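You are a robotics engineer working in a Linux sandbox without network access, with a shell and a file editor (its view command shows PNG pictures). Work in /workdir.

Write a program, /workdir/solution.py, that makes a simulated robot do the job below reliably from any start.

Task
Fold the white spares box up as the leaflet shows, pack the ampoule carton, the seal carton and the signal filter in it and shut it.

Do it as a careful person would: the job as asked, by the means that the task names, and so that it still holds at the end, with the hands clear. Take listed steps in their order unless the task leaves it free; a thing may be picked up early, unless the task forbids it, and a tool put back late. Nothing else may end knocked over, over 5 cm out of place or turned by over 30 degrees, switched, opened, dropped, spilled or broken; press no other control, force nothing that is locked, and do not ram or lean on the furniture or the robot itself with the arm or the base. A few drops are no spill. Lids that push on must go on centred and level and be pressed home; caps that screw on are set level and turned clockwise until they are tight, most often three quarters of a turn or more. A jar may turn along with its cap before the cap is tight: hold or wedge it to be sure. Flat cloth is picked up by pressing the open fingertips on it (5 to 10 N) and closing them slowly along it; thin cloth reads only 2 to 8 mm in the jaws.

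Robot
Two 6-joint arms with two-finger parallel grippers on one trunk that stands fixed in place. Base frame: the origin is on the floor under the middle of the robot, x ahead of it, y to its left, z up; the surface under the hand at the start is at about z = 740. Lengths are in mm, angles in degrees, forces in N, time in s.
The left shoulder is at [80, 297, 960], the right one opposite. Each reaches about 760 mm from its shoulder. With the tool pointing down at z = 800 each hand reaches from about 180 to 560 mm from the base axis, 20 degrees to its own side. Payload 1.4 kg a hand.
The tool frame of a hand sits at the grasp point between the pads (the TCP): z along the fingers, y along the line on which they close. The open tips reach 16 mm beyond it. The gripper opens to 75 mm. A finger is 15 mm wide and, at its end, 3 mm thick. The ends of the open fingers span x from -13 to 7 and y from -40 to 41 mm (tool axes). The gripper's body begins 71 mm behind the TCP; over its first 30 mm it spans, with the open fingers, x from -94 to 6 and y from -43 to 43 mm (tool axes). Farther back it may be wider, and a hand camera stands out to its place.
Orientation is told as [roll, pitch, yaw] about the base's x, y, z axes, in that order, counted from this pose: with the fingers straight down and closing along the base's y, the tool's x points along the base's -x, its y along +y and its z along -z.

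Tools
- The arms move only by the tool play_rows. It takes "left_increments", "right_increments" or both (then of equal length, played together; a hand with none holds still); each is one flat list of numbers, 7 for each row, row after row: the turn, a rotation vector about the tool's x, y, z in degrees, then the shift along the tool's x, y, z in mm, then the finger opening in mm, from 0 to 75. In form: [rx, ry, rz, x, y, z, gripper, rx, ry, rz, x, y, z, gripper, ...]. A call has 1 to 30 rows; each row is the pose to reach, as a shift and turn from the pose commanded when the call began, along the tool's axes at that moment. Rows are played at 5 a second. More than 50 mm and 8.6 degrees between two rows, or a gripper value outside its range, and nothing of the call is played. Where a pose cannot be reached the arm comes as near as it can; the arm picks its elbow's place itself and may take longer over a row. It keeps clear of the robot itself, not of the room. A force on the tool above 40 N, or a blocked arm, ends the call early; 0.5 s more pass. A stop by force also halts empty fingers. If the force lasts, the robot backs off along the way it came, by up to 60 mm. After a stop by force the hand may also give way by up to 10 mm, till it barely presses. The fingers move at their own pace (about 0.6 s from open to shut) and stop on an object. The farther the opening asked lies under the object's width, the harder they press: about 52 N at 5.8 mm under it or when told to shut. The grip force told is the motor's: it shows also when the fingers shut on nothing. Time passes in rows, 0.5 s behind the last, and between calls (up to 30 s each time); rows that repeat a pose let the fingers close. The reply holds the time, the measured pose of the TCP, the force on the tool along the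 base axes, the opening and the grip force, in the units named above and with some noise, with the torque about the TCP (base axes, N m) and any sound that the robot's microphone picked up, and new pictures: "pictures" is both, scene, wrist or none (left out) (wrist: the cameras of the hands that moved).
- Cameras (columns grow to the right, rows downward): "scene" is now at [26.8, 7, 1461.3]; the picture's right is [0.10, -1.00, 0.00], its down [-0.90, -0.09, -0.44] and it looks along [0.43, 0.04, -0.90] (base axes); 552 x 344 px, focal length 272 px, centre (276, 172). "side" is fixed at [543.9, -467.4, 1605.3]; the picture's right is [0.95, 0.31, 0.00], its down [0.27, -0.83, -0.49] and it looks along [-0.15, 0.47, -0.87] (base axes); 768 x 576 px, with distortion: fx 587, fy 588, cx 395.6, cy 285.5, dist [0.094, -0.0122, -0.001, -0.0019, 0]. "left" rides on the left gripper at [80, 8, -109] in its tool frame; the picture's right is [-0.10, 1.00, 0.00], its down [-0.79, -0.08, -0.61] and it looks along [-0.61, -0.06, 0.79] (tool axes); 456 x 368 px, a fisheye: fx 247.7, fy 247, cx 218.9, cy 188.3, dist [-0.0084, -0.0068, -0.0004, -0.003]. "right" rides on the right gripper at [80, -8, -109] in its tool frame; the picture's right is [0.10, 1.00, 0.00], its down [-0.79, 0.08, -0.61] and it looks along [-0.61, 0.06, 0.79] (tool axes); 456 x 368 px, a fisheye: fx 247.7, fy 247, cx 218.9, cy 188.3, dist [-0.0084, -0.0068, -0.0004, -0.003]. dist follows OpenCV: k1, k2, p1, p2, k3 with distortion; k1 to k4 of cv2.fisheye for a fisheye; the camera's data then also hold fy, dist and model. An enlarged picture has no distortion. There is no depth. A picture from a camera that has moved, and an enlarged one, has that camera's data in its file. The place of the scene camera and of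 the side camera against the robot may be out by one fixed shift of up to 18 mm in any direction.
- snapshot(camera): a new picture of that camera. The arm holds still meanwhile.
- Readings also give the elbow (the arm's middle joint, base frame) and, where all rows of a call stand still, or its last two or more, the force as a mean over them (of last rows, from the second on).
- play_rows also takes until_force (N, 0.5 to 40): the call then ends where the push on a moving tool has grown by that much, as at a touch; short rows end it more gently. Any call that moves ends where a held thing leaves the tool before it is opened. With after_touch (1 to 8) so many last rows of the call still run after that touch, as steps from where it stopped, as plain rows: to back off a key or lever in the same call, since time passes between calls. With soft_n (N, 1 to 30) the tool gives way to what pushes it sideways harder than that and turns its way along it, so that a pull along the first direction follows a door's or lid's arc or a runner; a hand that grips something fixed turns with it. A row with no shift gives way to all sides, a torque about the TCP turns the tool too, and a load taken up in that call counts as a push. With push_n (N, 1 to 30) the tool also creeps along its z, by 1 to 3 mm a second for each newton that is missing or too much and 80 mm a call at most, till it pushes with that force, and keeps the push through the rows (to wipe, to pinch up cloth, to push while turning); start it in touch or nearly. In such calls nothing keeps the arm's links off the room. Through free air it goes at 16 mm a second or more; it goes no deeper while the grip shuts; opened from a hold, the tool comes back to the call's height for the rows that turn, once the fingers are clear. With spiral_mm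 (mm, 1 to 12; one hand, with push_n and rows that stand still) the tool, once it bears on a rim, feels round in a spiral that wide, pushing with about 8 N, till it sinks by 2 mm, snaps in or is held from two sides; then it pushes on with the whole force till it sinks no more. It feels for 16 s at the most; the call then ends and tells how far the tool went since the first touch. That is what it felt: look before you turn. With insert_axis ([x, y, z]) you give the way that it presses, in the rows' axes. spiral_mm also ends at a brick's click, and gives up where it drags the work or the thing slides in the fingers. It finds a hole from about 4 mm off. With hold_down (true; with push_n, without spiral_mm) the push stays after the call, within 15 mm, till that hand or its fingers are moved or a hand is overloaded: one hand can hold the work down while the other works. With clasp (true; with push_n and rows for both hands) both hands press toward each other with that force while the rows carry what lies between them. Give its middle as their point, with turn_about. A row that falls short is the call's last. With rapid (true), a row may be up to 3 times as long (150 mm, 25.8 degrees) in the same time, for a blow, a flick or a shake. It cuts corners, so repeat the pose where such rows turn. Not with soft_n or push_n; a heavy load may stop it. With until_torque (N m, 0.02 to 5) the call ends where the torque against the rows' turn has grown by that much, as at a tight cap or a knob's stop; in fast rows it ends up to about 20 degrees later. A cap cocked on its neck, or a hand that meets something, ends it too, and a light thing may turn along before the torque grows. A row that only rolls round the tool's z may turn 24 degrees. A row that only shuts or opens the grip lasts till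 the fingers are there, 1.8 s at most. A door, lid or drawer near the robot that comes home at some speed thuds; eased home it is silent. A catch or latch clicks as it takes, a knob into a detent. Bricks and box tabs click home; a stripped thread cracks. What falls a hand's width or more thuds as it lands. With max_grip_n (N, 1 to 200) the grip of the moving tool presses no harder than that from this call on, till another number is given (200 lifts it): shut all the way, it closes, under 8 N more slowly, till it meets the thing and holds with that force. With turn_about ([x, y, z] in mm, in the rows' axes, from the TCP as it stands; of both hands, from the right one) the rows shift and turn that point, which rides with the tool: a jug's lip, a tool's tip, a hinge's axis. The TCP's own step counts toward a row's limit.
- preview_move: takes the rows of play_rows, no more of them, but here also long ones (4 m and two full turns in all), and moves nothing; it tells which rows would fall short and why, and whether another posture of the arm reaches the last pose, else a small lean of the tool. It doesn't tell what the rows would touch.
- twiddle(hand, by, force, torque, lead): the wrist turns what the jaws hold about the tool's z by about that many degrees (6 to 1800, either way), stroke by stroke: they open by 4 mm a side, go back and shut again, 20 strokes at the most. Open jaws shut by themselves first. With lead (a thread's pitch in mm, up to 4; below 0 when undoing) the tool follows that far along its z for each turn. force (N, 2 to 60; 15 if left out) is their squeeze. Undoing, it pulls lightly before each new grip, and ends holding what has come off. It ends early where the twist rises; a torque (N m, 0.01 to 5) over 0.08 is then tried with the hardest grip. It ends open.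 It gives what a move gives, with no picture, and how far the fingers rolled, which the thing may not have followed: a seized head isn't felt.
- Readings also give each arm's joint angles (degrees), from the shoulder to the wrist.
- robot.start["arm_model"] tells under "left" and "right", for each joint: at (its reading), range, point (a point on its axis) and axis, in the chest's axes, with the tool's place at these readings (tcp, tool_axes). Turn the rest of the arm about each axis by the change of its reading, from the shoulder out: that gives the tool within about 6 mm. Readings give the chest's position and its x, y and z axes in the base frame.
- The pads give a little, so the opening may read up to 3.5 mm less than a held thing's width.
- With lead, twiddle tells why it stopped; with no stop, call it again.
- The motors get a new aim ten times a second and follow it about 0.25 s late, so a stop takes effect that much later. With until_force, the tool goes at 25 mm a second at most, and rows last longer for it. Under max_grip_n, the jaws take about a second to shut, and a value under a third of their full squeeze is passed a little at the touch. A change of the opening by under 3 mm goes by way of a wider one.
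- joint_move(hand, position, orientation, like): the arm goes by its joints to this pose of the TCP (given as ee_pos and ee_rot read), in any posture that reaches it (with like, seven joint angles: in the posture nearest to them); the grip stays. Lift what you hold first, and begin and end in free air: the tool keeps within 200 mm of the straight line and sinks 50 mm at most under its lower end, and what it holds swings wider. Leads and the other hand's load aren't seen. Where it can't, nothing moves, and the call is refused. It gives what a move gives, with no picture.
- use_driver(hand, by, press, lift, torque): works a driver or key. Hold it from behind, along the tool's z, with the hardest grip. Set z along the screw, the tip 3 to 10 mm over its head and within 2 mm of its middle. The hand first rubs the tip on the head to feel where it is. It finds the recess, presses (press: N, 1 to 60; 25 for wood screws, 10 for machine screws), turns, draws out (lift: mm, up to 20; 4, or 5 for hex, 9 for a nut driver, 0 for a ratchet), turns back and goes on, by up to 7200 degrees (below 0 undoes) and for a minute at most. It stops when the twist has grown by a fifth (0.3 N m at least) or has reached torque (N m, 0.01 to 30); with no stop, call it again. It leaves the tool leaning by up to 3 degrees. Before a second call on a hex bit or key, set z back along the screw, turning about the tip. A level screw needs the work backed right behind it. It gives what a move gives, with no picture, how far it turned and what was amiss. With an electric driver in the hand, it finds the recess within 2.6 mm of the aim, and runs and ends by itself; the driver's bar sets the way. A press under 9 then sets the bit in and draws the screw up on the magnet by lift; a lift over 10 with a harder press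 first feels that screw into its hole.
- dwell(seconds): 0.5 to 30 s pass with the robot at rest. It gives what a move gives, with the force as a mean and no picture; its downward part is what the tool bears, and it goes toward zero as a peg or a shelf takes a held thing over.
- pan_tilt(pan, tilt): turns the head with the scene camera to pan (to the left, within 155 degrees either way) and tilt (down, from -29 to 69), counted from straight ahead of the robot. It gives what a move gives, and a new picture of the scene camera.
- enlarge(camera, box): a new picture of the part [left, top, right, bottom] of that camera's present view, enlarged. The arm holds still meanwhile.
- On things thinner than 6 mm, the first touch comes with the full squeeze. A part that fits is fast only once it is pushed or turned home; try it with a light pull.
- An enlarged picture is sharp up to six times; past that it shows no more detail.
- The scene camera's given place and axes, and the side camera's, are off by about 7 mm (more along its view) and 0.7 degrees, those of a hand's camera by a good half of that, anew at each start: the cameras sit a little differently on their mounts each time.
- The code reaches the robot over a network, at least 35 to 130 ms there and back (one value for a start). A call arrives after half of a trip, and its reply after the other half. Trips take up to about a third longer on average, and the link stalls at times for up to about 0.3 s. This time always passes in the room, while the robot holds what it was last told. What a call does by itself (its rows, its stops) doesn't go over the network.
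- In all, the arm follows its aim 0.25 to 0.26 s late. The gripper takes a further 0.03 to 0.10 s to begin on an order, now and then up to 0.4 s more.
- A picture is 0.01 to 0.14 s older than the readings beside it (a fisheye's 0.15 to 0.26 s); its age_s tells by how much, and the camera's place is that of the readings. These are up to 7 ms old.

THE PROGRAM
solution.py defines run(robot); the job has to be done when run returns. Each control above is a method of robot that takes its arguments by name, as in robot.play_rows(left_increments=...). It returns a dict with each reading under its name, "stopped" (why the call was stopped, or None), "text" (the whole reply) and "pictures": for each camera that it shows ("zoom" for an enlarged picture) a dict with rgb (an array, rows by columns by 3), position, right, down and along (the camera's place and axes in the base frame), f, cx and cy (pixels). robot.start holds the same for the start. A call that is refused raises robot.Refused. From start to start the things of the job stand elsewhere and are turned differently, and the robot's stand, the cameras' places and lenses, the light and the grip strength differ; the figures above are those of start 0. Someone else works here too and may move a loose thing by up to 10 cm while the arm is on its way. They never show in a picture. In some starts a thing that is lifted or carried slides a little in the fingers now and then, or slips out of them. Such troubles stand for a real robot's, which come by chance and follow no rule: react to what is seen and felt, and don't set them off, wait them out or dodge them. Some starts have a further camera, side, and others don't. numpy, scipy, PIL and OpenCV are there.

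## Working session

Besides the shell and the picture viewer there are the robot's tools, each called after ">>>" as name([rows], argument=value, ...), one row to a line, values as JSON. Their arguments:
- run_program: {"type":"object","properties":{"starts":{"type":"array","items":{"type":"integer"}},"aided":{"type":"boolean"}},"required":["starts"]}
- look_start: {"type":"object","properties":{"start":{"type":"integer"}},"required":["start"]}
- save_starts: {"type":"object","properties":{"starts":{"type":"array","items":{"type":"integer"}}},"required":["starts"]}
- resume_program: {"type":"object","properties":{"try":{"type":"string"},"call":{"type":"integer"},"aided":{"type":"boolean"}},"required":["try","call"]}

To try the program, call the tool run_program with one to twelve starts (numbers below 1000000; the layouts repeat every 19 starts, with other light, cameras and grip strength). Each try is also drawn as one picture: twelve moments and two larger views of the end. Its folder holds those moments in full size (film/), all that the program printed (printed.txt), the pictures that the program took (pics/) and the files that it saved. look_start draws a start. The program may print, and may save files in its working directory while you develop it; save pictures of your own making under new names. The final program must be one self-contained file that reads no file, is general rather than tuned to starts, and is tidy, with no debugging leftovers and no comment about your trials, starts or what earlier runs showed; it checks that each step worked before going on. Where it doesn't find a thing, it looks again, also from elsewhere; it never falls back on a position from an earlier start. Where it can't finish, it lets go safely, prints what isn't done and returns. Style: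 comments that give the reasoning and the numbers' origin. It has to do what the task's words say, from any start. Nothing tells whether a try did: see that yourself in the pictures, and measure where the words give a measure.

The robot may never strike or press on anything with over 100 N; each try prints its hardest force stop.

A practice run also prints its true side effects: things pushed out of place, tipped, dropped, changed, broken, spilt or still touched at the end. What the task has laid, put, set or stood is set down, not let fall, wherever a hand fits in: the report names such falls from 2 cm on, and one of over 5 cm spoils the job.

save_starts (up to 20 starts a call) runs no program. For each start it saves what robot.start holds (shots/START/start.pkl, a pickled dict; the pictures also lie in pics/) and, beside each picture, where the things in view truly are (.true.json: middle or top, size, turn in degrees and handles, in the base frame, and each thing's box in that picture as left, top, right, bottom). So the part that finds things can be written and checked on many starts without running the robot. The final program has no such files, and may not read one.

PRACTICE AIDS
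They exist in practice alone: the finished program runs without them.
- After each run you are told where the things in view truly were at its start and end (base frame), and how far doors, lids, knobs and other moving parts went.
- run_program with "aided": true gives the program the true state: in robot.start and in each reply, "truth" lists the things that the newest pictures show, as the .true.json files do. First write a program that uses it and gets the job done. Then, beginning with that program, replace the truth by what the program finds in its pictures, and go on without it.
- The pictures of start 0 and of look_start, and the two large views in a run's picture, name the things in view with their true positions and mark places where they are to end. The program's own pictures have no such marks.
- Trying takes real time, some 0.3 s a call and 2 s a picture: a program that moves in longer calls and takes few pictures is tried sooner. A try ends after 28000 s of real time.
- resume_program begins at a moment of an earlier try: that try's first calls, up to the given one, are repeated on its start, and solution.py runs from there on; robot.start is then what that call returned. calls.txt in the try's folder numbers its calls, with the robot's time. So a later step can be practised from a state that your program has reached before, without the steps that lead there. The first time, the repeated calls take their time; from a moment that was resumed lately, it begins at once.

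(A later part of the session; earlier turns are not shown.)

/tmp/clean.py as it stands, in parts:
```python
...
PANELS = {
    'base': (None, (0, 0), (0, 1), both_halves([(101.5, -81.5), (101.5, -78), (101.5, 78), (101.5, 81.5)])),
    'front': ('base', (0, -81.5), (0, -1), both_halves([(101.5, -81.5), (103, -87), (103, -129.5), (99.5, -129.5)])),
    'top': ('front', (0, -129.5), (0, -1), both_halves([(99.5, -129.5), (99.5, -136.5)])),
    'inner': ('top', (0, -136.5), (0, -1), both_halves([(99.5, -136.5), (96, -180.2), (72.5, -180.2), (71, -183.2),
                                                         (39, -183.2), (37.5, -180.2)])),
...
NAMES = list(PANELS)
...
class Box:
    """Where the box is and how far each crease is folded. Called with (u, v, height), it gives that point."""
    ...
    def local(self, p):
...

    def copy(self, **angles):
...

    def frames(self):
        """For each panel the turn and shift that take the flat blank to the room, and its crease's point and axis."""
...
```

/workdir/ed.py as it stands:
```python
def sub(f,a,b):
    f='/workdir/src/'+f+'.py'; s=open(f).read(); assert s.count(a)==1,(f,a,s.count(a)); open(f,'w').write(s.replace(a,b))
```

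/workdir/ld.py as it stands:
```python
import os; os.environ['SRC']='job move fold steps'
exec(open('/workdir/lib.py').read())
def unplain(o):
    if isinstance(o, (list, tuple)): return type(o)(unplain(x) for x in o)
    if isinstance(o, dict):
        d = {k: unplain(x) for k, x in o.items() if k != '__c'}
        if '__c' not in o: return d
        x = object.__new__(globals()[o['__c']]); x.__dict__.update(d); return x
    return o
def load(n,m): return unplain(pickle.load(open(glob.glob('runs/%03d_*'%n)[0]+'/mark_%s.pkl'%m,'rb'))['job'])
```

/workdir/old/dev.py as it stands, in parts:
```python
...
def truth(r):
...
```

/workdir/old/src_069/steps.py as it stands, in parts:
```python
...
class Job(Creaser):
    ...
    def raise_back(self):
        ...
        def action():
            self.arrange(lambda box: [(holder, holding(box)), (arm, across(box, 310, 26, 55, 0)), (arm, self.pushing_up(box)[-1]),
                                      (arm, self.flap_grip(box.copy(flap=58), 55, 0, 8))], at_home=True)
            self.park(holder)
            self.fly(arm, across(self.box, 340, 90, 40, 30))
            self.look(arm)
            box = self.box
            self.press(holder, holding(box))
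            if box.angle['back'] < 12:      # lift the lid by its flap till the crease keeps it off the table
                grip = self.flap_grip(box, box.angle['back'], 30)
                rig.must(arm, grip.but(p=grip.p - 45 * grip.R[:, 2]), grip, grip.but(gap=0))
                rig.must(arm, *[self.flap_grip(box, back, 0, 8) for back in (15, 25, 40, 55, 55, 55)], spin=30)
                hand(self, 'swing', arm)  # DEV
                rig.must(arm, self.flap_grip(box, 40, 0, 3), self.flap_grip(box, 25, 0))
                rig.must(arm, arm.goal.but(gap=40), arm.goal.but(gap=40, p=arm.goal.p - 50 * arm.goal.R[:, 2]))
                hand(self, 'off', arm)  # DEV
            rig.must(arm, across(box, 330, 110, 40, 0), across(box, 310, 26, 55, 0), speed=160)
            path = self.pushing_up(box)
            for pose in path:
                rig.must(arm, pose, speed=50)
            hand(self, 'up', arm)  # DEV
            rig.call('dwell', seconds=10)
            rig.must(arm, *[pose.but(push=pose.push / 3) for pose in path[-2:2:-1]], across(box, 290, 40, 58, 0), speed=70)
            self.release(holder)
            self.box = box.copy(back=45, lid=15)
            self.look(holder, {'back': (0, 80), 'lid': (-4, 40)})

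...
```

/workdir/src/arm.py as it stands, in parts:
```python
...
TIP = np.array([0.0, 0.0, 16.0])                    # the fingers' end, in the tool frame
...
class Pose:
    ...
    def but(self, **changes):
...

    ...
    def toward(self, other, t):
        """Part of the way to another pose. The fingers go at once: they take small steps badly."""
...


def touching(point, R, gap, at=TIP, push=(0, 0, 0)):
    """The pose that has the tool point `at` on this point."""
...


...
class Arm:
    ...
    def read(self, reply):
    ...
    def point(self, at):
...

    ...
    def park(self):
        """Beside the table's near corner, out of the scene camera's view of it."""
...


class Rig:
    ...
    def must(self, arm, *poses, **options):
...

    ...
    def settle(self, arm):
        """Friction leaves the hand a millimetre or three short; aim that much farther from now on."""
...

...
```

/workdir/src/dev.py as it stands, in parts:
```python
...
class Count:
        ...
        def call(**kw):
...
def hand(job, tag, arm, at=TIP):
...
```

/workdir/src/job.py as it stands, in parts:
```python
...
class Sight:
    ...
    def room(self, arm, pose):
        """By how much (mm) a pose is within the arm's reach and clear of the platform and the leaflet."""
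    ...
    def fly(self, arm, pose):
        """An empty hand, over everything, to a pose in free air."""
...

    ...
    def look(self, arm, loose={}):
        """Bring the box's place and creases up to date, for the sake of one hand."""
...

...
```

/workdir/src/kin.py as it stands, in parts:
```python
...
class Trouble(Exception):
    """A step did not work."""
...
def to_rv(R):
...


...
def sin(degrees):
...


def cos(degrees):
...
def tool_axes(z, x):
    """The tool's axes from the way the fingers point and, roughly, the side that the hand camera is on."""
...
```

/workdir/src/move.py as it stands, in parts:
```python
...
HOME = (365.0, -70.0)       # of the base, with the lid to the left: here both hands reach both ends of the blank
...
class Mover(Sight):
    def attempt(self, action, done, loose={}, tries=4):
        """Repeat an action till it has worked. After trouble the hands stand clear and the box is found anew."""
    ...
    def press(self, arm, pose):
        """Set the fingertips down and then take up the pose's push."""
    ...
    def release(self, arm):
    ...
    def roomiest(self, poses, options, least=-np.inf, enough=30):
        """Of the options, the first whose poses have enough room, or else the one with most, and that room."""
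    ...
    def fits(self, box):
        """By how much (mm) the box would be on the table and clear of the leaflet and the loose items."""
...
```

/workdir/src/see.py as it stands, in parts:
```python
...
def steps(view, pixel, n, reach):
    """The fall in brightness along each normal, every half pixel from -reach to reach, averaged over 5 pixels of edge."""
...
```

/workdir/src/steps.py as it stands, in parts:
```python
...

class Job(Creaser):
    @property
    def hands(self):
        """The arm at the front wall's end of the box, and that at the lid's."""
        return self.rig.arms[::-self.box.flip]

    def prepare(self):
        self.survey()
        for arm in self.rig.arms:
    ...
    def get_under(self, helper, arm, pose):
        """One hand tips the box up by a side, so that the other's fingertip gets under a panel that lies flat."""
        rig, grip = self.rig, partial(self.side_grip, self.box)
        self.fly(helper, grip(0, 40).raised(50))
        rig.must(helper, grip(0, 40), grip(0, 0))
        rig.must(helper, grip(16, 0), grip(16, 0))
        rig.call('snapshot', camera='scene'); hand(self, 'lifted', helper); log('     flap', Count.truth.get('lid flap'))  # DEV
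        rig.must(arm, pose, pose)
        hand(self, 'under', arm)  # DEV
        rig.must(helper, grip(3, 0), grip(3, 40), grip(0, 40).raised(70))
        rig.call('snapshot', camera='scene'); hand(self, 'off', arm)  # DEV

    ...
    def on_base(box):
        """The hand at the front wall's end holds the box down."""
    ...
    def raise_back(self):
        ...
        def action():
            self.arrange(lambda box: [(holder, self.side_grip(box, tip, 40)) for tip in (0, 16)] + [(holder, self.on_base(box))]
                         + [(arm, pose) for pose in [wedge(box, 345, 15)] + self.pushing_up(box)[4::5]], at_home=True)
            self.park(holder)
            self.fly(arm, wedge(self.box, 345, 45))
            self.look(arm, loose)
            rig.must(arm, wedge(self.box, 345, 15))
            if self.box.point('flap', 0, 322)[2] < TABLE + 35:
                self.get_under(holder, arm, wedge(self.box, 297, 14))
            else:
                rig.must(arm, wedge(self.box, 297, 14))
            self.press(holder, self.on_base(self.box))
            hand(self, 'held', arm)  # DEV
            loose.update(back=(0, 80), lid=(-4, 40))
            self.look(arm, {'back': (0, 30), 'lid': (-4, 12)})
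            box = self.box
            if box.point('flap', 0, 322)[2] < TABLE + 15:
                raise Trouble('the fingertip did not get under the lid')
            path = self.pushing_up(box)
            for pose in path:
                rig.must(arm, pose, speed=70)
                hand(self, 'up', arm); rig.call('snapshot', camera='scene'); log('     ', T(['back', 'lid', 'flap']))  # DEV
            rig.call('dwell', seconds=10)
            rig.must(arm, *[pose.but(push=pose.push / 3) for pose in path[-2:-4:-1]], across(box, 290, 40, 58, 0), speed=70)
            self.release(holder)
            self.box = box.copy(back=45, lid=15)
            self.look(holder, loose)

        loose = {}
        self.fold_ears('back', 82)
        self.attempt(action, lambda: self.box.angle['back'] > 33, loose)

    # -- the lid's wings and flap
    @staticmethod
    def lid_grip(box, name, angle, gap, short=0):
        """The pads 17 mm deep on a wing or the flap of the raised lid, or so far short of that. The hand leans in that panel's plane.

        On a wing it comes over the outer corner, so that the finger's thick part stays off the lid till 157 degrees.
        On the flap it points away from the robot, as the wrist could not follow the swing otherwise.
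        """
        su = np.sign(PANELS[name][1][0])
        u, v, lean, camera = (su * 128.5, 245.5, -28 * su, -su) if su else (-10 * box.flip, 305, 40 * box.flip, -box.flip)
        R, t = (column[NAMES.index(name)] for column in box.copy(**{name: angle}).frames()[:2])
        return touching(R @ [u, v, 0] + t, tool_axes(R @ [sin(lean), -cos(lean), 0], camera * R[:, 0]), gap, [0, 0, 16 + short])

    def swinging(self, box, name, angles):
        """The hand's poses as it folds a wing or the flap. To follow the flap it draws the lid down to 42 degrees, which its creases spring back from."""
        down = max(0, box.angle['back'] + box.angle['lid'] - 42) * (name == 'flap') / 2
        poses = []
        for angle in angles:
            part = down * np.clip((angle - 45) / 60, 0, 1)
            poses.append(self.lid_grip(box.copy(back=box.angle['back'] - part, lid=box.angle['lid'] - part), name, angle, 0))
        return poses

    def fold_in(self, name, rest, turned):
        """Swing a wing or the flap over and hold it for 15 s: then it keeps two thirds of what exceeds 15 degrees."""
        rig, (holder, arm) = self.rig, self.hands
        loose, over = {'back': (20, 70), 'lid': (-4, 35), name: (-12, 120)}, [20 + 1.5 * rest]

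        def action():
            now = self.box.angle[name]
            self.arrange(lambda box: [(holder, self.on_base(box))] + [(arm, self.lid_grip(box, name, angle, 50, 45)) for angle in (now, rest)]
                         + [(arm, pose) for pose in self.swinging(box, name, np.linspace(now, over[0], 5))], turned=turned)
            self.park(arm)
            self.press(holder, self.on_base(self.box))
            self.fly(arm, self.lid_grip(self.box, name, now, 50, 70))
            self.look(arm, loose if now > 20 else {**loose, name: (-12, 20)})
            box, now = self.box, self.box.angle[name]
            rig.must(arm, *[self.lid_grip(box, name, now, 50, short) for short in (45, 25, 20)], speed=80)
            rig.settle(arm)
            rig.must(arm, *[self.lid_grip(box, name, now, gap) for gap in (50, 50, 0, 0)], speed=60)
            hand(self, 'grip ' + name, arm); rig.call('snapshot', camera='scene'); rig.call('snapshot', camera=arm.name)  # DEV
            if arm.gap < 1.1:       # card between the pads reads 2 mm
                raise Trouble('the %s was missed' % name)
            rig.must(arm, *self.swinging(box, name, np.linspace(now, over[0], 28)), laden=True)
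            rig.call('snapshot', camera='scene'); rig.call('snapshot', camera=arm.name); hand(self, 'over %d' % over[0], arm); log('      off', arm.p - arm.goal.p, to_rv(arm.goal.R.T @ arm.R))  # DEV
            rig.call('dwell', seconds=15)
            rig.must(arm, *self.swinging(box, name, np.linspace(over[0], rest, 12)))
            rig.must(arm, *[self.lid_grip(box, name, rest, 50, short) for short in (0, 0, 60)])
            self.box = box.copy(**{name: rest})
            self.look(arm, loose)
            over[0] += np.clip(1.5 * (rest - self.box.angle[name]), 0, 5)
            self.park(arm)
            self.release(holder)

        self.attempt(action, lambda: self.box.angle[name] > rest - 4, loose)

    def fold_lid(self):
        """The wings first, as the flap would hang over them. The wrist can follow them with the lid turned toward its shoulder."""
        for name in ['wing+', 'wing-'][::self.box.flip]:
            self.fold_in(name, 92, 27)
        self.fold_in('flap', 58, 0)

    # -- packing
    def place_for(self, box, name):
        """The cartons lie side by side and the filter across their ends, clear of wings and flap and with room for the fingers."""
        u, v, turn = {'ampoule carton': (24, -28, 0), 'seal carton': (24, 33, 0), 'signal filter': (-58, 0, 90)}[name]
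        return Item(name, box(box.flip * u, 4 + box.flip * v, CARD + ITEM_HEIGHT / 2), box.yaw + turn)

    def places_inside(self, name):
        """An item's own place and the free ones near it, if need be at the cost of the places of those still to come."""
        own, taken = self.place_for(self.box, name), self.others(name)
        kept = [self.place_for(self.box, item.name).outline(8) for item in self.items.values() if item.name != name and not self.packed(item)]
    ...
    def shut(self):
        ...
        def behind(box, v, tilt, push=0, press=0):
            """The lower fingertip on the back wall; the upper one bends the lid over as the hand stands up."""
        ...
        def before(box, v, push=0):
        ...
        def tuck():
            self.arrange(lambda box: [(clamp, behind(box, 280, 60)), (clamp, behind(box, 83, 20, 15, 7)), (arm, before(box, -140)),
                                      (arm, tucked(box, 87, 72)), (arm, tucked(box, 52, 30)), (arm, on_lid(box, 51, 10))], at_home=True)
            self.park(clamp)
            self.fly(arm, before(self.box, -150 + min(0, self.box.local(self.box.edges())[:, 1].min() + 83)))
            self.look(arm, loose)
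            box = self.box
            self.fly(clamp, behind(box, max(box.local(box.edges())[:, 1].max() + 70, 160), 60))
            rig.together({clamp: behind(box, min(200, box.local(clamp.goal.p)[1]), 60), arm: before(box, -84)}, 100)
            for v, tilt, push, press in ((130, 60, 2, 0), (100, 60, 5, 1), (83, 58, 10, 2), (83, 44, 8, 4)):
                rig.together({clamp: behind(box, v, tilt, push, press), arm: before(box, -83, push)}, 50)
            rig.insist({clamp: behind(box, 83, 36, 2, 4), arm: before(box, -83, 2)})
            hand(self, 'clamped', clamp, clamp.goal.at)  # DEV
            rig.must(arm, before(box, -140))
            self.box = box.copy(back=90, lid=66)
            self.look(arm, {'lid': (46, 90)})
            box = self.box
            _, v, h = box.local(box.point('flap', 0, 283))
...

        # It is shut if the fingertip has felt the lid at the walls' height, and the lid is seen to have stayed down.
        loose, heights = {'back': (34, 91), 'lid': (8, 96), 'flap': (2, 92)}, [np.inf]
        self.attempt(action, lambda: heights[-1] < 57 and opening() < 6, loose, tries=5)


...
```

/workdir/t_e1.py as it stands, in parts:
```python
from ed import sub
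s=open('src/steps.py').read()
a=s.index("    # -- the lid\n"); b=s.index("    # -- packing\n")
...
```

```bash
cd /workdir; W=230 ./lv 69/73 . 90
```

```text
arrange () fine False fits 23 target [375. -85.] 7.499999999999999 score 12
move_box right ['side-', 20, -1] room 30
 look1 183/188 249/298 162/184 [351.9 -60.4 -0.9] y0.9 fw=90 be-=90 be+=91 TRUE be-=90 be+=91 fw=90 | 372 -52 741 y1 t0
 look2 211/219 238/290 190/208 [374.1 -82.8 -1. ] y7.2 fw=90 be-=90 be+=91 TRUE be-=90 be+=91 fw=90 | 394 -73 742 y8 t0
 look3 110/213 103/137 480/536 [374.9 -82.9 -0. ] y7.4 fw=90 be-=90 be+=91 TRUE be-=90 be+=91 | 394 -73 742 y8 t0
lifted r t766 [-86. -20.2 75.9] F [-0.8 -0.9 0.4] g 2.0 57.8 be-=90 fw=90 bw=2 | 401 -69 771 y8 t15
 flap {'name': 'white spares box lid flap', 'centre': [361.0, 230.0, 780.0], 'handles': [[360.0, 242.0, 781.0]], 'moves': 'turns', 'axis': [0.96, 0.14, -0.25], 'pivot': [364.0, 211.0, 779.0], 'now': 0.1, 'shut_open': [90.0, 0.0]}
under l t768 [-39.5 298.6 12.6] F [ 2.1 2.3 -3.3] g 0.2 40.7 be-=90 fw=90 bw=2 | 401 -69 771 y8 t15
off l t770 [-40.7 298.3 13.2] F [ 0.2 0.8 -1.7] g 0.2 41.6 be-=90 fw=90 bw=3 lid=3 | 399 -73 744 y7 t2
held l t776 [-40.7 298. 13.7] F [0.2 0.6 0. ] g 0.2 41.3 be-=90 be+=91 fw=90 bw=4 | 399 -76 741 y8 t0
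 look4 99/201 152/182 366/392 [379.7 -85.3 -0.1] y7.2 fw=91 bw=3 lid=5 be-=90 be+=91 TRUE be-=90 be+=91 fw=90 bw=4 | 399 -76 741 y8 t0
up l t781 [-30.8 291.6 32.3] F [ 0.2 1.4 -0.9] g 0.2 41.6 be-=90 be+=91 fw=90 bw=8 lid=7 fl=1 | 399 -76 741 y8 t0
 bw=8 lid=7 fl=1 | 399 -76 741 y8 t0
up l t783 [-20.7 270.8 80.7] F [-0.2 0.7 -4. ] g 0.2 41.2 be-=90 be+=91 fw=90 bw=15 lid=14 fl=3 | 399 -76 741 y8 t0
 bw=15 lid=14 fl=3 | 399 -76 741 y8 t0
up l t784 [-12.8 236.6 125.1] F [ 0.4 2. -1.4] g 0.2 41.0 be-=90 be+=91 fw=90 bw=28 lid=14 fl=3 | 399 -76 741 y7 t0
 bw=28 lid=14 fl=3 | 399 -76 741 y7 t0
up l t786 [ -3.5 195.3 156.7] F [ 1.4 0.7 -2.4] g 0.2 40.8 be-=90 be+=91 fw=90 bw=44 lid=14 fl=1 | 399 -76 741 y7 t0
 bw=44 lid=14 fl=1 | 399 -76 741 y7 t0
up l t787 [ -2.4 154. 175.3] F [ 0.5 2.5 -1.5] g 0.2 41.2 be-=90 be+=91 fw=90 bw=58 lid=13 fl=1 | 399 -76 741 y7 t0
 bw=58 lid=13 fl=1 | 399 -76 741 y7 t0
up l t789 [ -0.6 129.9 127.4] F [0.3 1.1 0.5] g 0.2 41.2 be-=90 be+=91 fw=90 bw=62 lid=11 fl=1 | 399 -76 741 y7 t0
 bw=63 lid=10 fl=1 | 399 -76 741 y7 t0
up l t791 [ 1.1 116.1 78.4] F [ 1.2 1.2 -0. ] g 0.2 41.2 be-=90 be+=91 fw=90 bw=64 lid=7 | 399 -76 741 y7 t0
 bw=64 lid=7 | 399 -76 741 y7 t0
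up l t792 [-0.6 91.1 50.3] F [-0.9 4.8 3. ] g 0.2 41.7 be-=90 be+=91 fw=90 bw=80 lid=2 | 399 -76 741 y7 t0
 bw=79 lid=2 | 399 -76 741 y7 t0
up l t793 [-0.1 80.9 47.5] F [-0.4 5. 3.3] g 0.2 41.4 be-=90 be+=91 fw=90 bw=90 | 399 -76 741 y7 t0
 bw=90 lid=0 | 399 -76 741 y7 t0
up l t794 [-1.1 80.3 47.7] F [-3. 9.8 4.3] g 0.2 40.8 be-=92 be+=92 fw=90 bw=91 | 399 -76 741 y7 t0
 bw=91 lid=0 | 399 -76 741 y7 t0
 look5 200/236 36/157 381/431 [380.8 -84.8 -0.6] y7.0 fw=91 bw=40 lid=2 be-=91 be+=91 TRUE be-=92 be+=92 fw=90 bw=42 fl=1 | 399 -76 741 y7 t0
MARK fold_lid 470 811.7
arrange () fine False fits 25 target [ 375. -130.] 19.5 score 7
move_box right ['side-', -20, -1] room 30
 look6 203/233 182/307 223/249 [379.9 -84.4 -0.4] y7.0 fw=91 bw=40 lid=2 be-=91 be+=92 TRUE be-=92 be+=92 fw=90 bw=42 fl=1 | 399 -76 741 y7 t0
 look7 230/249 168/310 286/295 [ 372.9 -130.6 -0.2] y19.3 fw=90 bw=40 lid=2 be-=91 be+=92 TRUE be-=92 be+=92 fw=90 bw=42 fl=1 | 392 -122 741 y20 t0
 look8 154/231 127/152 382/399 [ 372.5 -133.5 0.2] y19.3 fw=91 bw=40 lid=2 be-=91 be+=92 TRUE be-=92 be+=92 fw=90 bw=42 | 392 -122 741 y20 t0
grip wing+ l t866 [128.1 204.6 111.5] F [ 7.4 -1.1 -0. ] g 2.0 57.3 be-=92 be+=92 fw=90 bw=42 | 392 -122 741 y20 t0
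over 158 l t872 [ 68.7 198.5 119.9] F [ 4. -1.7 0.5] g 2.0 57.3 be-=92 be+=92 fw=90 bw=40 fl=-8 | 392 -122 741 y20 t0
 off [0.1 1.3 1.8] [ 0.5 0.2 -1.9]
 look9 229/292 124/161 374/391 [ 374. -131.5 -0.3] y19.7 fw=90 bw=42 lid=-2 be-=91 be+=92 TRUE be-=92 be+=92 fw=90 bw=43 | 392 -122 741 y20 t0
arrange () fine False fits 11 target [ 405. -100.] 12.0 score -21
move_box right ['side-', -20, -1] room 30
 look10 203/231 189/324 279/292 [ 371.8 -129.7 -0.3] y19.5 fw=91 bw=42 lid=-2 be-=92 be+=92 TRUE be-=92 be+=92 fw=90 bw=42 fl=-1 | 391 -122 741 y20 t0
 look11 226/247 215/393 317/327 [ 403.8 -105. -0.6] y12.0 fw=90 bw=41 lid=-2 be-=92 be+=92 TRUE be-=92 be+=92 fw=90 bw=42 fl=-1 | 423 -97 741 y12 t0
arrange () fine False fits -1 target [ 405. -100.] 12.0 score -24
 look12 129/233 119/164 398/410 [ 405.2 -105.8 -0.2] y12.0 fw=91 bw=39 lid=1 be-=91 be+=92 TRUE be-=92 be+=92 fw=90 bw=42 | 423 -97 741 y12 t0
 > play_rows left hand out of reach, approached as far as the arm can: row 1 (row 1: the arm would meet the robot's body; short by 4.0 mm and 0.0 degrees)
TROUBLE the left hand was stopped on its way be-=92 be+=92 fw=90 bw=42 | 423 -97 741 y12 t0
 resync left [ 1. -1.8 4.9]
 look13 477/515 [ 405.5 -109.7 -0.4] y11.9 fw=91 bw=38 lid=1 be-=91 be+=92 TRUE fw=90 fl=-1 | 423 -100 741 y12 t0
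arrange () fine False fits -2 target [425. -85.] 19.5 score -26
move_box right ['side-', -20, -1] room 30
 look14 203/232 159/293 301/304 [ 403.1 -107.9 -0.4] y11.8 fw=90 bw=38 lid=1 be-=91 be+=92 TRUE be-=92 be+=92 fw=90 bw=41 fl=-1 | 423 -100 741 y12 t0
 look15 227/251 182/332 322/331 [421.6 -89.1 -0.2] y18.7 fw=90 bw=38 lid=1 be-=91 be+=92 TRUE be-=92 be+=92 fw=90 bw=41 fl=-1 | 441 -81 742 y19 t0
arrange () fine False fits -23 target [425. -85.] 19.5 score -26
 look16 177/229 125/163 394/406 [423.6 -91. 0.2] y18.7 fw=90 bw=40 be-=91 be+=92 TRUE be-=92 be+=92 fw=90 bw=41 | 440 -81 741 y19 t0
 > play_rows left hand out of reach, approached as far as the arm can: row 2 (row 2: the arm would meet the robot's body; short by 6.0 mm and 0.0 degrees)
TROUBLE the left hand was stopped on its way be-=92 be+=92 fw=90 bw=41 | 440 -81 741 y19 t0
 > play_rows left hand out of reach, approached as far as the arm can: row 7 (row 7: the arm would meet the robot's body; short by 21.0 mm and 1.0 degrees)
 resync left [ 0.4 -0.1 -0.2]
 > play_rows left hand out of reach, approached as far as the arm can: row 4 (row 4: the arm would meet the robot's body; short by 15.0 mm and 6.0 degrees)
 resync left [ 0.1 0.6 -0.3]
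 > play_rows left hand out of reach, approached as far as the arm can: row 1 (row 1: the arm would meet the robot's body; short by 17.0 mm and 7.0 degrees)
 look17 476/515 [422.5 -93.8 -0.3] y18.5 fw=91 bw=39 be-=91 be+=92 TRUE be-=92 fw=90 bw=40 lid=-2 fl=-1 | 440 -84 741 y19 t0
arrange () fine False fits -23 target [415. -85.] 19.5 score -28
move_box right ['side-', -20, -1] room 30
 resync left [-0.2 -0. 0.1]
 look18 206/232 159/287 303/308 [420.7 -91.2 -0.4] y18.4 fw=90 bw=39 be-=91 be+=92 TRUE be-=92 be+=92 fw=90 bw=40 fl=-1 | 440 -84 741 y19 t0
 look19 221/245 219/304 298/303 [416.8 -85.4 -0.6] y19.3 fw=91 bw=38 be-=91 be+=92 TRUE be-=92 be+=92 fw=90 bw=40 fl=-1 | 437 -77 741 y20 t0
arrange () fine False fits -19 target [435. -85.] 27.0 score -30
move_box right ['side-', -20, -1] room 30
 look20 206/231 218/303 281/287 [418. -86.5 -0.4] y19.2 fw=91 bw=38 be-=91 be+=92 TRUE be-=92 be+=92 fw=90 bw=40 fl=-1 | 437 -77 741 y20 t0
 look21 225/253 196/269 316/325 [429.5 -91.2 -0.7] y26.3 fw=91 bw=38 be-=91 be+=92 TRUE be-=92 be+=92 fw=90 bw=40 fl=-1 | 449 -82 741 y27 t0
arrange () fine False fits -35 target [435. -85.] 27.0 score -30
move_box right ['side-', -20, -1] room 30
 look22 202/232 196/269 293/299 [429.9 -91. -0.6] y26.3 fw=91 bw=38 be-=91 be+=92 TRUE be-=92 be+=92 fw=90 bw=40 fl=-1 | 449 -82 741 y27 t0
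 look23 220/247 197/269 321/326 [431.4 -89.3 -0.6] y26.5 fw=91 bw=38 be-=91 be+=92 TRUE be-=92 be+=92 fw=90 bw=40 fl=-1 | 451 -80 742 y27 t0
arrange () fine False fits -36 target [ 445. -115.] 12.0 score -30
move_box right ['side-', -20, -1] room 30
 look24 208/234 199/269 295/302 [431.6 -89.6 -0.4] y26.5 fw=91 bw=38 be-=91 be+=92 TRUE be-=92 be+=92 fw=90 bw=40 fl=-1 | 451 -80 742 y27 t0
 look25 217/243 156/339 340/346 [ 441.8 -114.4 -0.6] y12.2 fw=91 bw=38 be-=91 be+=92 TRUE be-=92 be+=92 fw=90 bw=39 fl=-1 | 462 -105 741 y13 t0
arrange () fine False fits -35 target [ 445. -115.] 12.0 score -30
 look26 224/297 129/174 391/405 [ 443. -113.5 -0.3] y12.5 fw=91 bw=37 lid=1 be-=91 be+=92 TRUE be-=92 be+=92 fw=90 bw=39 | 462 -105 741 y13 t0
 > play_rows left hand out of reach, approached as far as the arm can: row 5 (row 5: the arm would meet the robot's body; short by 7.0 mm and 1.0 degrees)
 > play_rows left hand out of reach, approached as far as the arm can: row 1 (row 1: the arm would meet the robot's body; short by 22.0 mm and 1.0 degrees)
TROUBLE the left hand was stopped on its way be-=92 be+=92 fw=90 bw=39 | 462 -105 741 y13 t0
 resync left [-1.1 1.7 2. ]
 > play_rows right hand out of reach, approached as far as the arm can: row 7 (row 7: the arm can't take that pose from this posture; short by 7.0 mm and 1.0 degrees)
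```

```bash
cd /workdir && sed -i 's/(s\[-+\]|fe\[-+\]|top|iw|w\[-+\])/(s[-+]|fe[-+]|be[-+]|top|iw)/' lv && W=200 ./lv 69/73 'grip wing' 4; ls runs/069_start73/pics | sed -n 1,400p | tr '\n' ' ' | cut -c1-1500
```

```text
grip wing+ l t866 [128.1 204.6 111.5] F [ 7.4 -1.1 -0. ] g 2.0 57.3 fw=90 bw=42 | 392 -122 741 y20 t0
over 158 l t872 [ 68.7 198.5 119.9] F [ 4. -1.7 0.5] g 2.0 57.3 fw=90 bw=40 w+=155 fl=-8 | 392 -122 741 y20 t0
 off [0.1 1.3 1.8] [ 0.5 0.2 -1.9]
 look9 229/292 124/161 374/391 [ 374. -131.5 -0.3] y19.7 fw=90 bw=42 lid=-2 w+=93 TRUE fw=90 bw=43 w+=93 | 392 -122 741 y20 t0
460_zoom.json 460_zoom.png 464_right.json 464_right.png 465_left.json 465_left.png 466_zoom.json 466_zoom.png 471_right.json 471_right.png 472_left.json 472_left.png 473_zoom.json 473_zoom.png 478_left.json 478_left.png 479_right.json 479_right.png 480_zoom.json 480_zoom.png 485_scene.json 485_scene.png 488_scene.json 488_scene.png 492_left.json 492_left.png 493_right.json 493_right.png 494_zoom.json 494_zoom.png 496_scene.json 496_scene.png 498_scene.json 498_scene.png 500_scene.json 500_scene.png 502_scene.json 502_scene.png 504_scene.json 504_scene.png 506_scene.json 506_scene.png 508_scene.json 508_scene.png 510_scene.json 510_scene.png 512_scene.json 512_scene.png 514_scene.json 514_scene.png 519_right.json 519_right.png 520_left.json 520_left.png 521_zoom.json 521_zoom.png 525_right.json 525_right.png 526_left.json 526_left.png 527_zoom.json 527_zoom.png 533_right.json 533_right.png 534_left.json 534_left.png 535_zoom.json 535_zoom.png 541_left.json 541_left.png 542_right.json 542_right.png 543_zoom.json 543_zoom.png 546_scene.json 546_scene.png 547_left.json 547_left.png 549_scene.json 549_scene.png 550_left.json 550_left.png 555_left.json 555_left.png 556_right.json 556_right.png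 557_zoom.json 557_zoom.png 564_right.json 564_right.png 565_left.json 565_left.png 566_zoom.json 566_zoom.png 571_right.json 571_right.png 572_left.json 572_left.png 573_zoom.json 573_zoom.png 579_left.json 579_left.png 580_right.json 580_right.png 581_zoom.json 581_zoom.png 595_scene.json 59
```

```bash
cd /workdir && python3 - <<'EOF'
import cv2,numpy as np
d='runs/069_start73/pics/'
def ld(n,crop=None):
    im=cv2.imread(d+n+'.png')
    if crop: im=im[crop[1]:crop[3],crop[0]:crop[2]]
    return cv2.resize(im,(im.shape[1]*368//im.shape[0],368),interpolation=cv2.INTER_CUBIC)
c=(150,60,380,246)
a=np.hstack([ld('546_scene',c)[:,:452],ld('547_left')[:,:452],ld('549_scene',c)[:,:452]])
b=np.hstack([ld('550_left')[:,:452],ld('555_left')[:,:452],ld('557_zoom')[:,:452]])
cv2.imwrite('pics/a.png',np.vstack([a,b]))
EOF
```

```text
(no output)
```

View /workdir/pics/a.png

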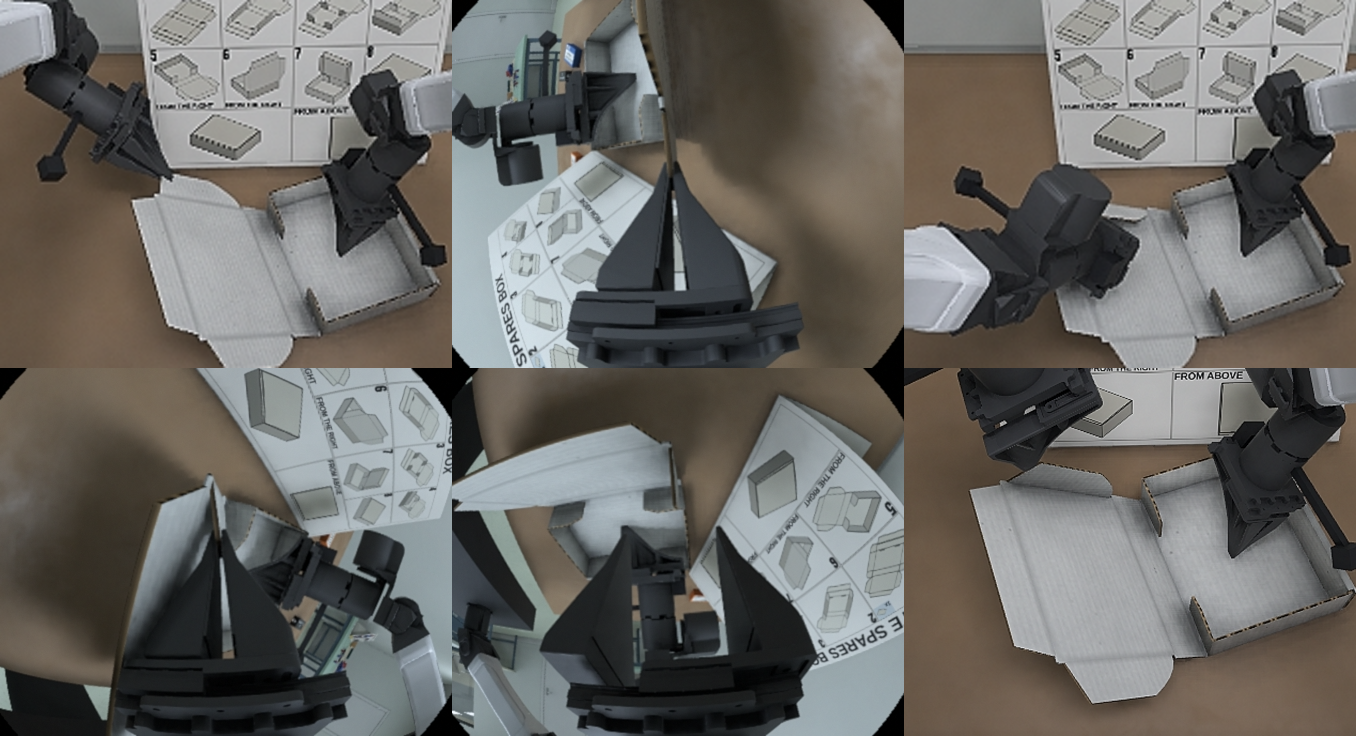

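```bash
cd /workdir && cat > t_e2.py <<'EOF'
from ed import sub
s=open('src/steps.py').read()
a=s.index("    # -- the lid's wings and flap\n"); b=s.index("    # -- packing\n")
new='''    # -- the lid's wings and flap
    def fold_in(self, name, rest, turned):
        """Swing a wing or the flap over and hold it for 15 s: then it keeps two thirds of what exceeds 15 degrees."""
        rig, (holder, arm) = self.rig, self.hands
        loose, over = {'back': (25, 60), 'lid': (-6, 12), name: (-12, 120)}, [20 + 1.5 * rest]

        def taking(box, lift, short):
            """The open hand, so far short of the panel as it rests, and already as steep as the lid is to be."""
            there, steep = lid_grip(box, name, box.angle[name]), lid_grip(box, name, box.angle[name], lift, lean=name == 'flap')
            return touching(there.p + there.R @ TIP, steep.R, 45, [0, 0, 16 + short])

        def poses(box, lift):
            swing = [lid_grip(box, name, angle, lift) for angle in np.linspace(box.angle[name], over[0], 5)]
            return [(holder, self.on_base(box))] + [(arm, pose) for pose in [taking(box, lift, 0), taking(box, lift, 70), *swing]]

        def action():
            # Over a low lid the hand may meet the robot's platform. So it lifts the lid, which springs back afterwards.
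            lift, = self.arrange(poses, [(lift,) for lift in (0, 10, 20, 28) if lift == 0 or self.box.angle[name] < 45], turned=turned)
            log('fold_in', name, 'lift', lift, 'room %.0f' % self.roomiest(partial(poses, self.box), [(lift,)])[1])  # DEV
            self.park(arm)
            self.press(holder, self.on_base(self.box))
            self.fly(arm, taking(self.box, lift, 70))
            self.look(arm, loose if self.box.angle[name] > 20 else loose | {name: (-12, 20)})
            box, now = self.box, self.box.angle[name]
            grip = partial(lid_grip, box, name)
            rig.must(arm, *[taking(box, lift, short) for short in (45, 25, 20)], speed=80)
            rig.settle(arm)
            rig.must(arm, taking(box, lift, 0), taking(box, lift, 0), speed=60)
            rig.must(arm, *[grip(now, part * lift, 14, 1 if name == 'flap' else part).but(R=taking(box, lift, 0).toward(grip(now, lift), part).R) for part in (0, 0.5, 1)],
                     grip(now, lift), grip(now, lift), speed=80)
            hand(self, 'grip ' + name, arm); rig.call('snapshot', camera='scene'); rig.call('snapshot', camera=arm.name)  # DEV
            if arm.gap < 1.1:       # card between the pads reads 2 mm
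                raise Trouble('the %s was missed' % name)
            rig.must(arm, *[grip(angle, lift) for angle in np.linspace(now, over[0], 28)], laden=True)
            rig.call('snapshot', camera='scene'); rig.call('snapshot', camera=arm.name); hand(self, 'over %d' % over[0], arm); log('      off', arm.p - arm.goal.p, to_rv(arm.goal.R.T @ arm.R))  # DEV
            rig.call('dwell', seconds=15)
            rig.must(arm, *[grip(*step) for step in np.linspace([over[0], lift], [rest, 0], 12)])
            self.box = box.copy(**{name: rest})
            rig.must(arm, *[grip(rest, 0, 45).but(p=grip(rest).p - short * grip(rest).R[:, 2]) for short in (0, 0, 60)])
            self.look(arm, loose)
            over[0] += np.clip(1.5 * (rest - self.box.angle[name]), 0, 5)
            self.park(arm)
            self.release(holder)

        self.attempt(action, lambda: self.box.angle[name] > rest - 4, loose)

    def fold_lid(self):
        """The wings first, as the flap would hang over them. The wrist can follow them with the lid turned toward its shoulder."""
        for name in ['wing+', 'wing-'][::self.box.flip]:
            self.fold_in(name, 92, 22)
        self.fold_in('flap', 58, 0)

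'''
s=s[:a]+new+s[b:]
open('src/steps.py','w').write(s)
sub('steps','''class Job(Creaser):''','''def lid_grip(box, name, angle, lift=0, gap=0, lean=1):
    """The pads 17 mm deep on a wing or the flap, with the raised lid lifted by so many degrees more.

    The hand leans in that panel's plane. On a wing it comes over the outer corner, so that the finger's thick part stays
    off the lid till 157 degrees. On the flap it points away from the robot, or the wrist could not follow the swing.
    """
    su = np.sign(PANELS[name][1][0])
    u, v, slant, camera = (su * 128.5, 245.5, -28 * su, -su) if su else (-10 * box.flip, 305, 40 * box.flip, -box.flip)
    bent = box.copy(back=box.angle['back'] + 0.6 * lift, lid=box.angle['lid'] + 0.4 * lift, **{name: angle})
    R = bent.frames()[0][NAMES.index(name)]
    return touching(bent.point(name, u, v), tool_axes(R @ [sin(lean * slant), -cos(lean * slant), 0], camera * R[:, 0]), gap)


class Job(Creaser):''')
sub('steps',"""                hand(self, 'up', arm); rig.call('snapshot', camera='scene'); log('     ', T(['back', 'lid', 'flap']))  # DEV
""","""            hand(self, 'up', arm)  # DEV
""")
sub('steps',"rig.call('snapshot', camera='scene'); hand(self, 'lifted', helper); log('     flap', Count.truth.get('lid flap'))","hand(self, 'lifted', helper)")
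sub('steps',"rig.call('snapshot', camera='scene'); hand(self, 'off', arm)","hand(self, 'off', arm)")
sub('steps',"self.box = box.copy(back=45, lid=15)","self.box = box.copy(back=43, lid=0)")
sub('steps',"loose.update(back=(0, 80), lid=(-4, 40))","loose.update(back=(0, 60), lid=(-6, 12))")
sub('steps',"""clamp: behind(box, min(200, box.local(clamp.goal.p)[1]), 60), arm: before(box, -84)}, 100)
""","""clamp: behind(box, min(260, box.local(clamp.goal.p)[1]), 60), arm: before(box, -84)}, 100)
            rig.must(clamp, behind(box, min(200, box.local(clamp.goal.p)[1]), 60), speed=80)
""")
sub('steps',"{'back': (34, 91), 'lid': (8, 96), 'flap': (2, 92)}","{'back': (28, 91), 'lid': (-4, 96), 'flap': (2, 92)}")
EOF
python3 t_e2.py && cat > t_w3.py <<'EOF'
exec(open('/workdir/ld.py').read())
def log(*a): pass
class Stop(Exception): pass
for back in (38,44):
  for st in (59,60,61,62,64,65,69,72,73,75,78):
    job=unplain(pickle.load(open('runs/066_start%d/mark_crease_lid.pkl'%st,'rb'))['job']); job.wary=0
    job.box=Box(HOME[0],HOME[1]*job.box.flip,90-90*job.box.flip,job.box.angle).copy(back=back)
    def mv(t): job.box=t; out.append('*'); return True
    job.move_box=mv; out=[]
    arr=job.arrange
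    def arrange(poses,options,**k):
        t=time.time(); o=arr(poses,options,**k); out.append('(%d %d y%d) lift %d room %d fits %d %.1fs |'%(*job.box.o[:2],job.box.yaw,o[0],min(job.room(*p) for p in poses(job.box,*o)),job.fits(job.box),time.time()-t)); raise Stop
    job.arrange=arrange
    for name,rest,turned in (('wing+',92,22),('wing-',92,22),('flap',58,0)):
        try: job.fold_in(name,rest,turned)
        except Stop: job.box.angle[name]=rest
    print(back,st,' '.join(out))
EOF
python3 t_w3.py
```

```text
38 59 * (345 -70 y22) lift 0 room 26 fits 22 0.1s | (345 -70 y22) lift 28 room 1 fits 22 0.0s | * (365 -70 y0) lift 0 room 39 fits 19 0.1s |
38 60 * (365 -70 y22) lift 10 room 16 fits 28 0.1s | (365 -70 y22) lift 28 room 7 fits 28 0.0s | * (365 -70 y0) lift 0 room 32 fits 31 0.1s |
38 61 * (385 -85 y14) lift 0 room 15 fits 23 0.1s | (385 -85 y14) lift 28 room 10 fits 23 0.0s | * (375 -85 y0) lift 0 room 17 fits 59 0.2s |
38 62 * (365 -70 y22) lift 0 room 37 fits 16 0.0s | (365 -70 y22) lift 28 room 3 fits 16 0.0s | * (365 -70 y0) lift 0 room 31 fits 72 0.0s |
38 64 * (365 -70 y22) lift 0 room 34 fits 29 0.0s | (365 -70 y22) lift 28 room 14 fits 29 0.0s | * (365 -70 y0) lift 10 room 22 fits 64 0.1s |
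38 65 * (385 -70 y22) lift 0 room 31 fits 20 0.1s | (385 -70 y22) lift 28 room 13 fits 20 0.0s | * (365 -70 y0) lift 0 room 23 fits 67 0.1s |
38 69 * (385 -70 y22) lift 0 room 42 fits 17 0.1s | (385 -70 y22) lift 28 room 10 fits 17 0.0s | * (365 -70 y0) lift 0 room 18 fits 64 0.1s |
38 72 * (365 -70 y22) lift 0 room 33 fits 26 0.0s | (365 -70 y22) lift 28 room 8 fits 26 0.0s | * (365 -70 y0) lift 10 room 15 fits 82 0.1s |
38 73 * (365 -115 y14) lift 0 room 13 fits 16 0.9s | (365 -115 y14) lift 28 room 11 fits 16 0.0s | * (365 -70 y0) lift 0 room 33 fits 44 0.0s |
38 75 * (385 -70 y22) lift 0 room 36 fits 22 0.1s | (385 -70 y22) lift 28 room 6 fits 22 0.0s | * (365 -70 y0) lift 0 room 17 fits 66 0.1s |
38 78 * (355 -70 y22) lift 0 room 29 fits 22 0.1s | (355 -70 y22) lift 28 room 2 fits 22 0.0s | * (365 -70 y0) lift 0 room 29 fits 27 0.1s |
44 59 * (345 -70 y22) lift 0 room 24 fits 22 0.1s | (345 -70 y22) lift 20 room 11 fits 22 0.0s | * (365 -70 y0) lift 0 room 39 fits 19 0.0s |
44 60 * (365 -70 y22) lift 10 room 15 fits 28 0.1s | (365 -70 y22) lift 20 room 18 fits 28 0.0s | * (365 -70 y0) lift 0 room 34 fits 31 0.0s |
44 61 * (405 -70 y22) lift 0 room 28 fits 22 0.2s | (405 -70 y22) lift 20 room 19 fits 22 0.0s | * (375 -70 y0) lift 0 room 20 fits 59 0.1s |
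44 62 * (365 -70 y22) lift 0 room 37 fits 16 0.0s | (365 -70 y22) lift 20 room 13 fits 16 0.0s | * (365 -70 y0) lift 0 room 38 fits 72 0.0s |
44 64 * (365 -70 y22) lift 0 room 46 fits 29 0.0s | (365 -70 y22) lift 28 room 30 fits 29 0.0s | * (365 -70 y0) lift 0 room 24 fits 64 0.1s |
44 65 * (385 -70 y22) lift 0 room 31 fits 20 0.1s | (385 -70 y22) lift 20 room 21 fits 20 0.0s | * (365 -70 y0) lift 0 room 32 fits 67 0.0s |
44 69 * (385 -70 y22) lift 0 room 42 fits 17 0.1s | (385 -70 y22) lift 20 room 20 fits 17 0.0s | * (365 -70 y0) lift 0 room 26 fits 64 0.1s |
44 72 * (365 -70 y22) lift 0 room 39 fits 26 0.0s | (365 -70 y22) lift 28 room 21 fits 26 0.0s | * (365 -70 y0) lift 0 room 18 fits 82 0.1s |
44 73 * (385 -70 y22) lift 0 room 26 fits 7 2.7s | (385 -70 y22) lift 20 room 20 fits 7 0.0s | * (365 -70 y0) lift 0 room 36 fits 44 0.0s |
44 75 * (385 -70 y22) lift 0 room 36 fits 22 0.1s | (385 -70 y22) lift 20 room 16 fits 22 0.0s | * (365 -70 y0) lift 0 room 27 fits 66 0.1s |
44 78 * (355 -70 y22) lift 0 room 28 fits 22 0.1s | (355 -70 y22) lift 20 room 12 fits 22 0.0s | * (365 -70 y0) lift 0 room 32 fits 27 0.0s |
```

```bash
cd /workdir && cat > t_e3.py <<'EOF'
from ed import sub
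sub('steps',"""            rig.must(arm, taking(box, lift, 0), taking(box, lift, 0), speed=60)
            rig.must(arm, *[grip(now, part * lift, 14, 1 if name == 'flap' else part).but(R=taking(box, lift, 0).toward(grip(now, lift), part).R) for part in (0, 0.5, 1)],
                     grip(now, lift), grip(now, lift), speed=80)
""","""            rig.must(arm, taking(box, lift, 0), grip(now, lift, 18), grip(now, lift, 18), grip(now, lift), grip(now, lift), speed=60)
""")
sub('steps',"for lift in (0, 10, 20, 28) if","for lift in (0, 12, 24, 32) if")
EOF
python3 t_e3.py && ./mk 69/73:fold_lid QUIET=1
```

```text
try runs/069_start73 call 470
```

>>> resume_program(try="runs/069_start73", call=470, aided=true)

```text
start 73: the program ran to its end; ended at 1422 s after 308 calls; force stops 0; side effects: none; picture: runs/070_start73/film.png
truly, at the start (base frame, mm): white spares box middle [379.0, -60.0, 741.0], turned -2.0 degrees; ampoule carton middle [331.0, -437.0, 750.0], turned -107.0 degrees; white spares box inside top [379.0, -58.0, 743.0], turned -2.0 degrees; seal carton middle [614.0, -366.0, 750.0], turned -179.0 degrees; signal filter middle [469.0, 313.0, 750.0], turned 12.0 degrees; white spares box left back ear middle [257.0, 50.0, 741.0], turned to 0.0 degrees (shut 90.0, open 0.0); white spares box left lid wing middle [271.0, 154.0, 741.0], turned to 0.0 degrees (shut 90.0, open 0.0); white spares box back wall middle [383.0, 46.0, 741.0], turned to -0.0 degrees (shut 90.0, open 0.0); white spares box left side middle [253.0, -55.0, 741.0], turned to 0.0 degrees (shut 90.0, open 0.0); white spares box lid middle [386.0, 147.0, 741.0], turned to 0.0 degrees (shut 90.0, open 0.0); white spares box inner wall middle [374.0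, -219.0, 741.0], turned to -0.0 degrees (shut 90.0, open 0.0); white spares box left front ear middle [250.0, -163.0, 741.0], turned to -0.0 degrees (shut 90.0, open 0.0); white spares box wall top middle [374.0, -193.0, 741.0], turned to -0.0 degrees (shut 90.0, open 0.0); white spares box front wall middle [375.0, -165.0, 741.0], turned to -0.0 degrees (shut 90.0, open 0.0); white spares box lid flap middle [389.0, 243.0, 741.0], turned to 0.0 degrees (shut 90.0, open 0.0); white spares box right back ear middle [508.0, 41.0, 741.0], turned to 0.0 degrees (shut 90.0, open 0.0)
truly, at the end (base frame, mm): white spares box middle [383.0, -52.0, 741.0], turned 0.0 degrees; white spares box inside top [383.0, -50.0, 743.0], turned 0.0 degrees
truly, parts that move: white spares box left back ear turns from 90 (shut) to 0 (open) degrees: 0 at the start, 0 to 110.6 on the way, 89.6 at the end; white spares box left lid wing turns from 90 (shut) to 0 (open) degrees: 0 at the start, 0 to 154.9 on the way, 92.4 at the end; white spares box back wall turns from 90 (shut) to 0 (open) degrees: -0 at the start, -0 to 91.3 on the way, 87.5 at the end; white spares box left side turns from 90 (shut) to 0 (open) degrees: 0 at the start, 0 to 90.9 on the way, 90.4 at the end; white spares box lid turns from 90 (shut) to 0 (open) degrees: 0 at the start, -1.3 to 93.9 on the way, 93.9 at the end; white spares box inner wall turns from 90 (shut) to 0 (open) degrees: -0 at the start, -0 to 98.6 on the way, 98.1 at the end; white spares box left front ear turns from 90 (shut) to 0 (open) degrees: -0 at the start, -0 to 89.6 on the way, 89.6 at the end; white spares box wall top turns from 90 (shut) to 0 (open) degrees: -0 at the start, -0 to 81 on the way, 81 at the end
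```

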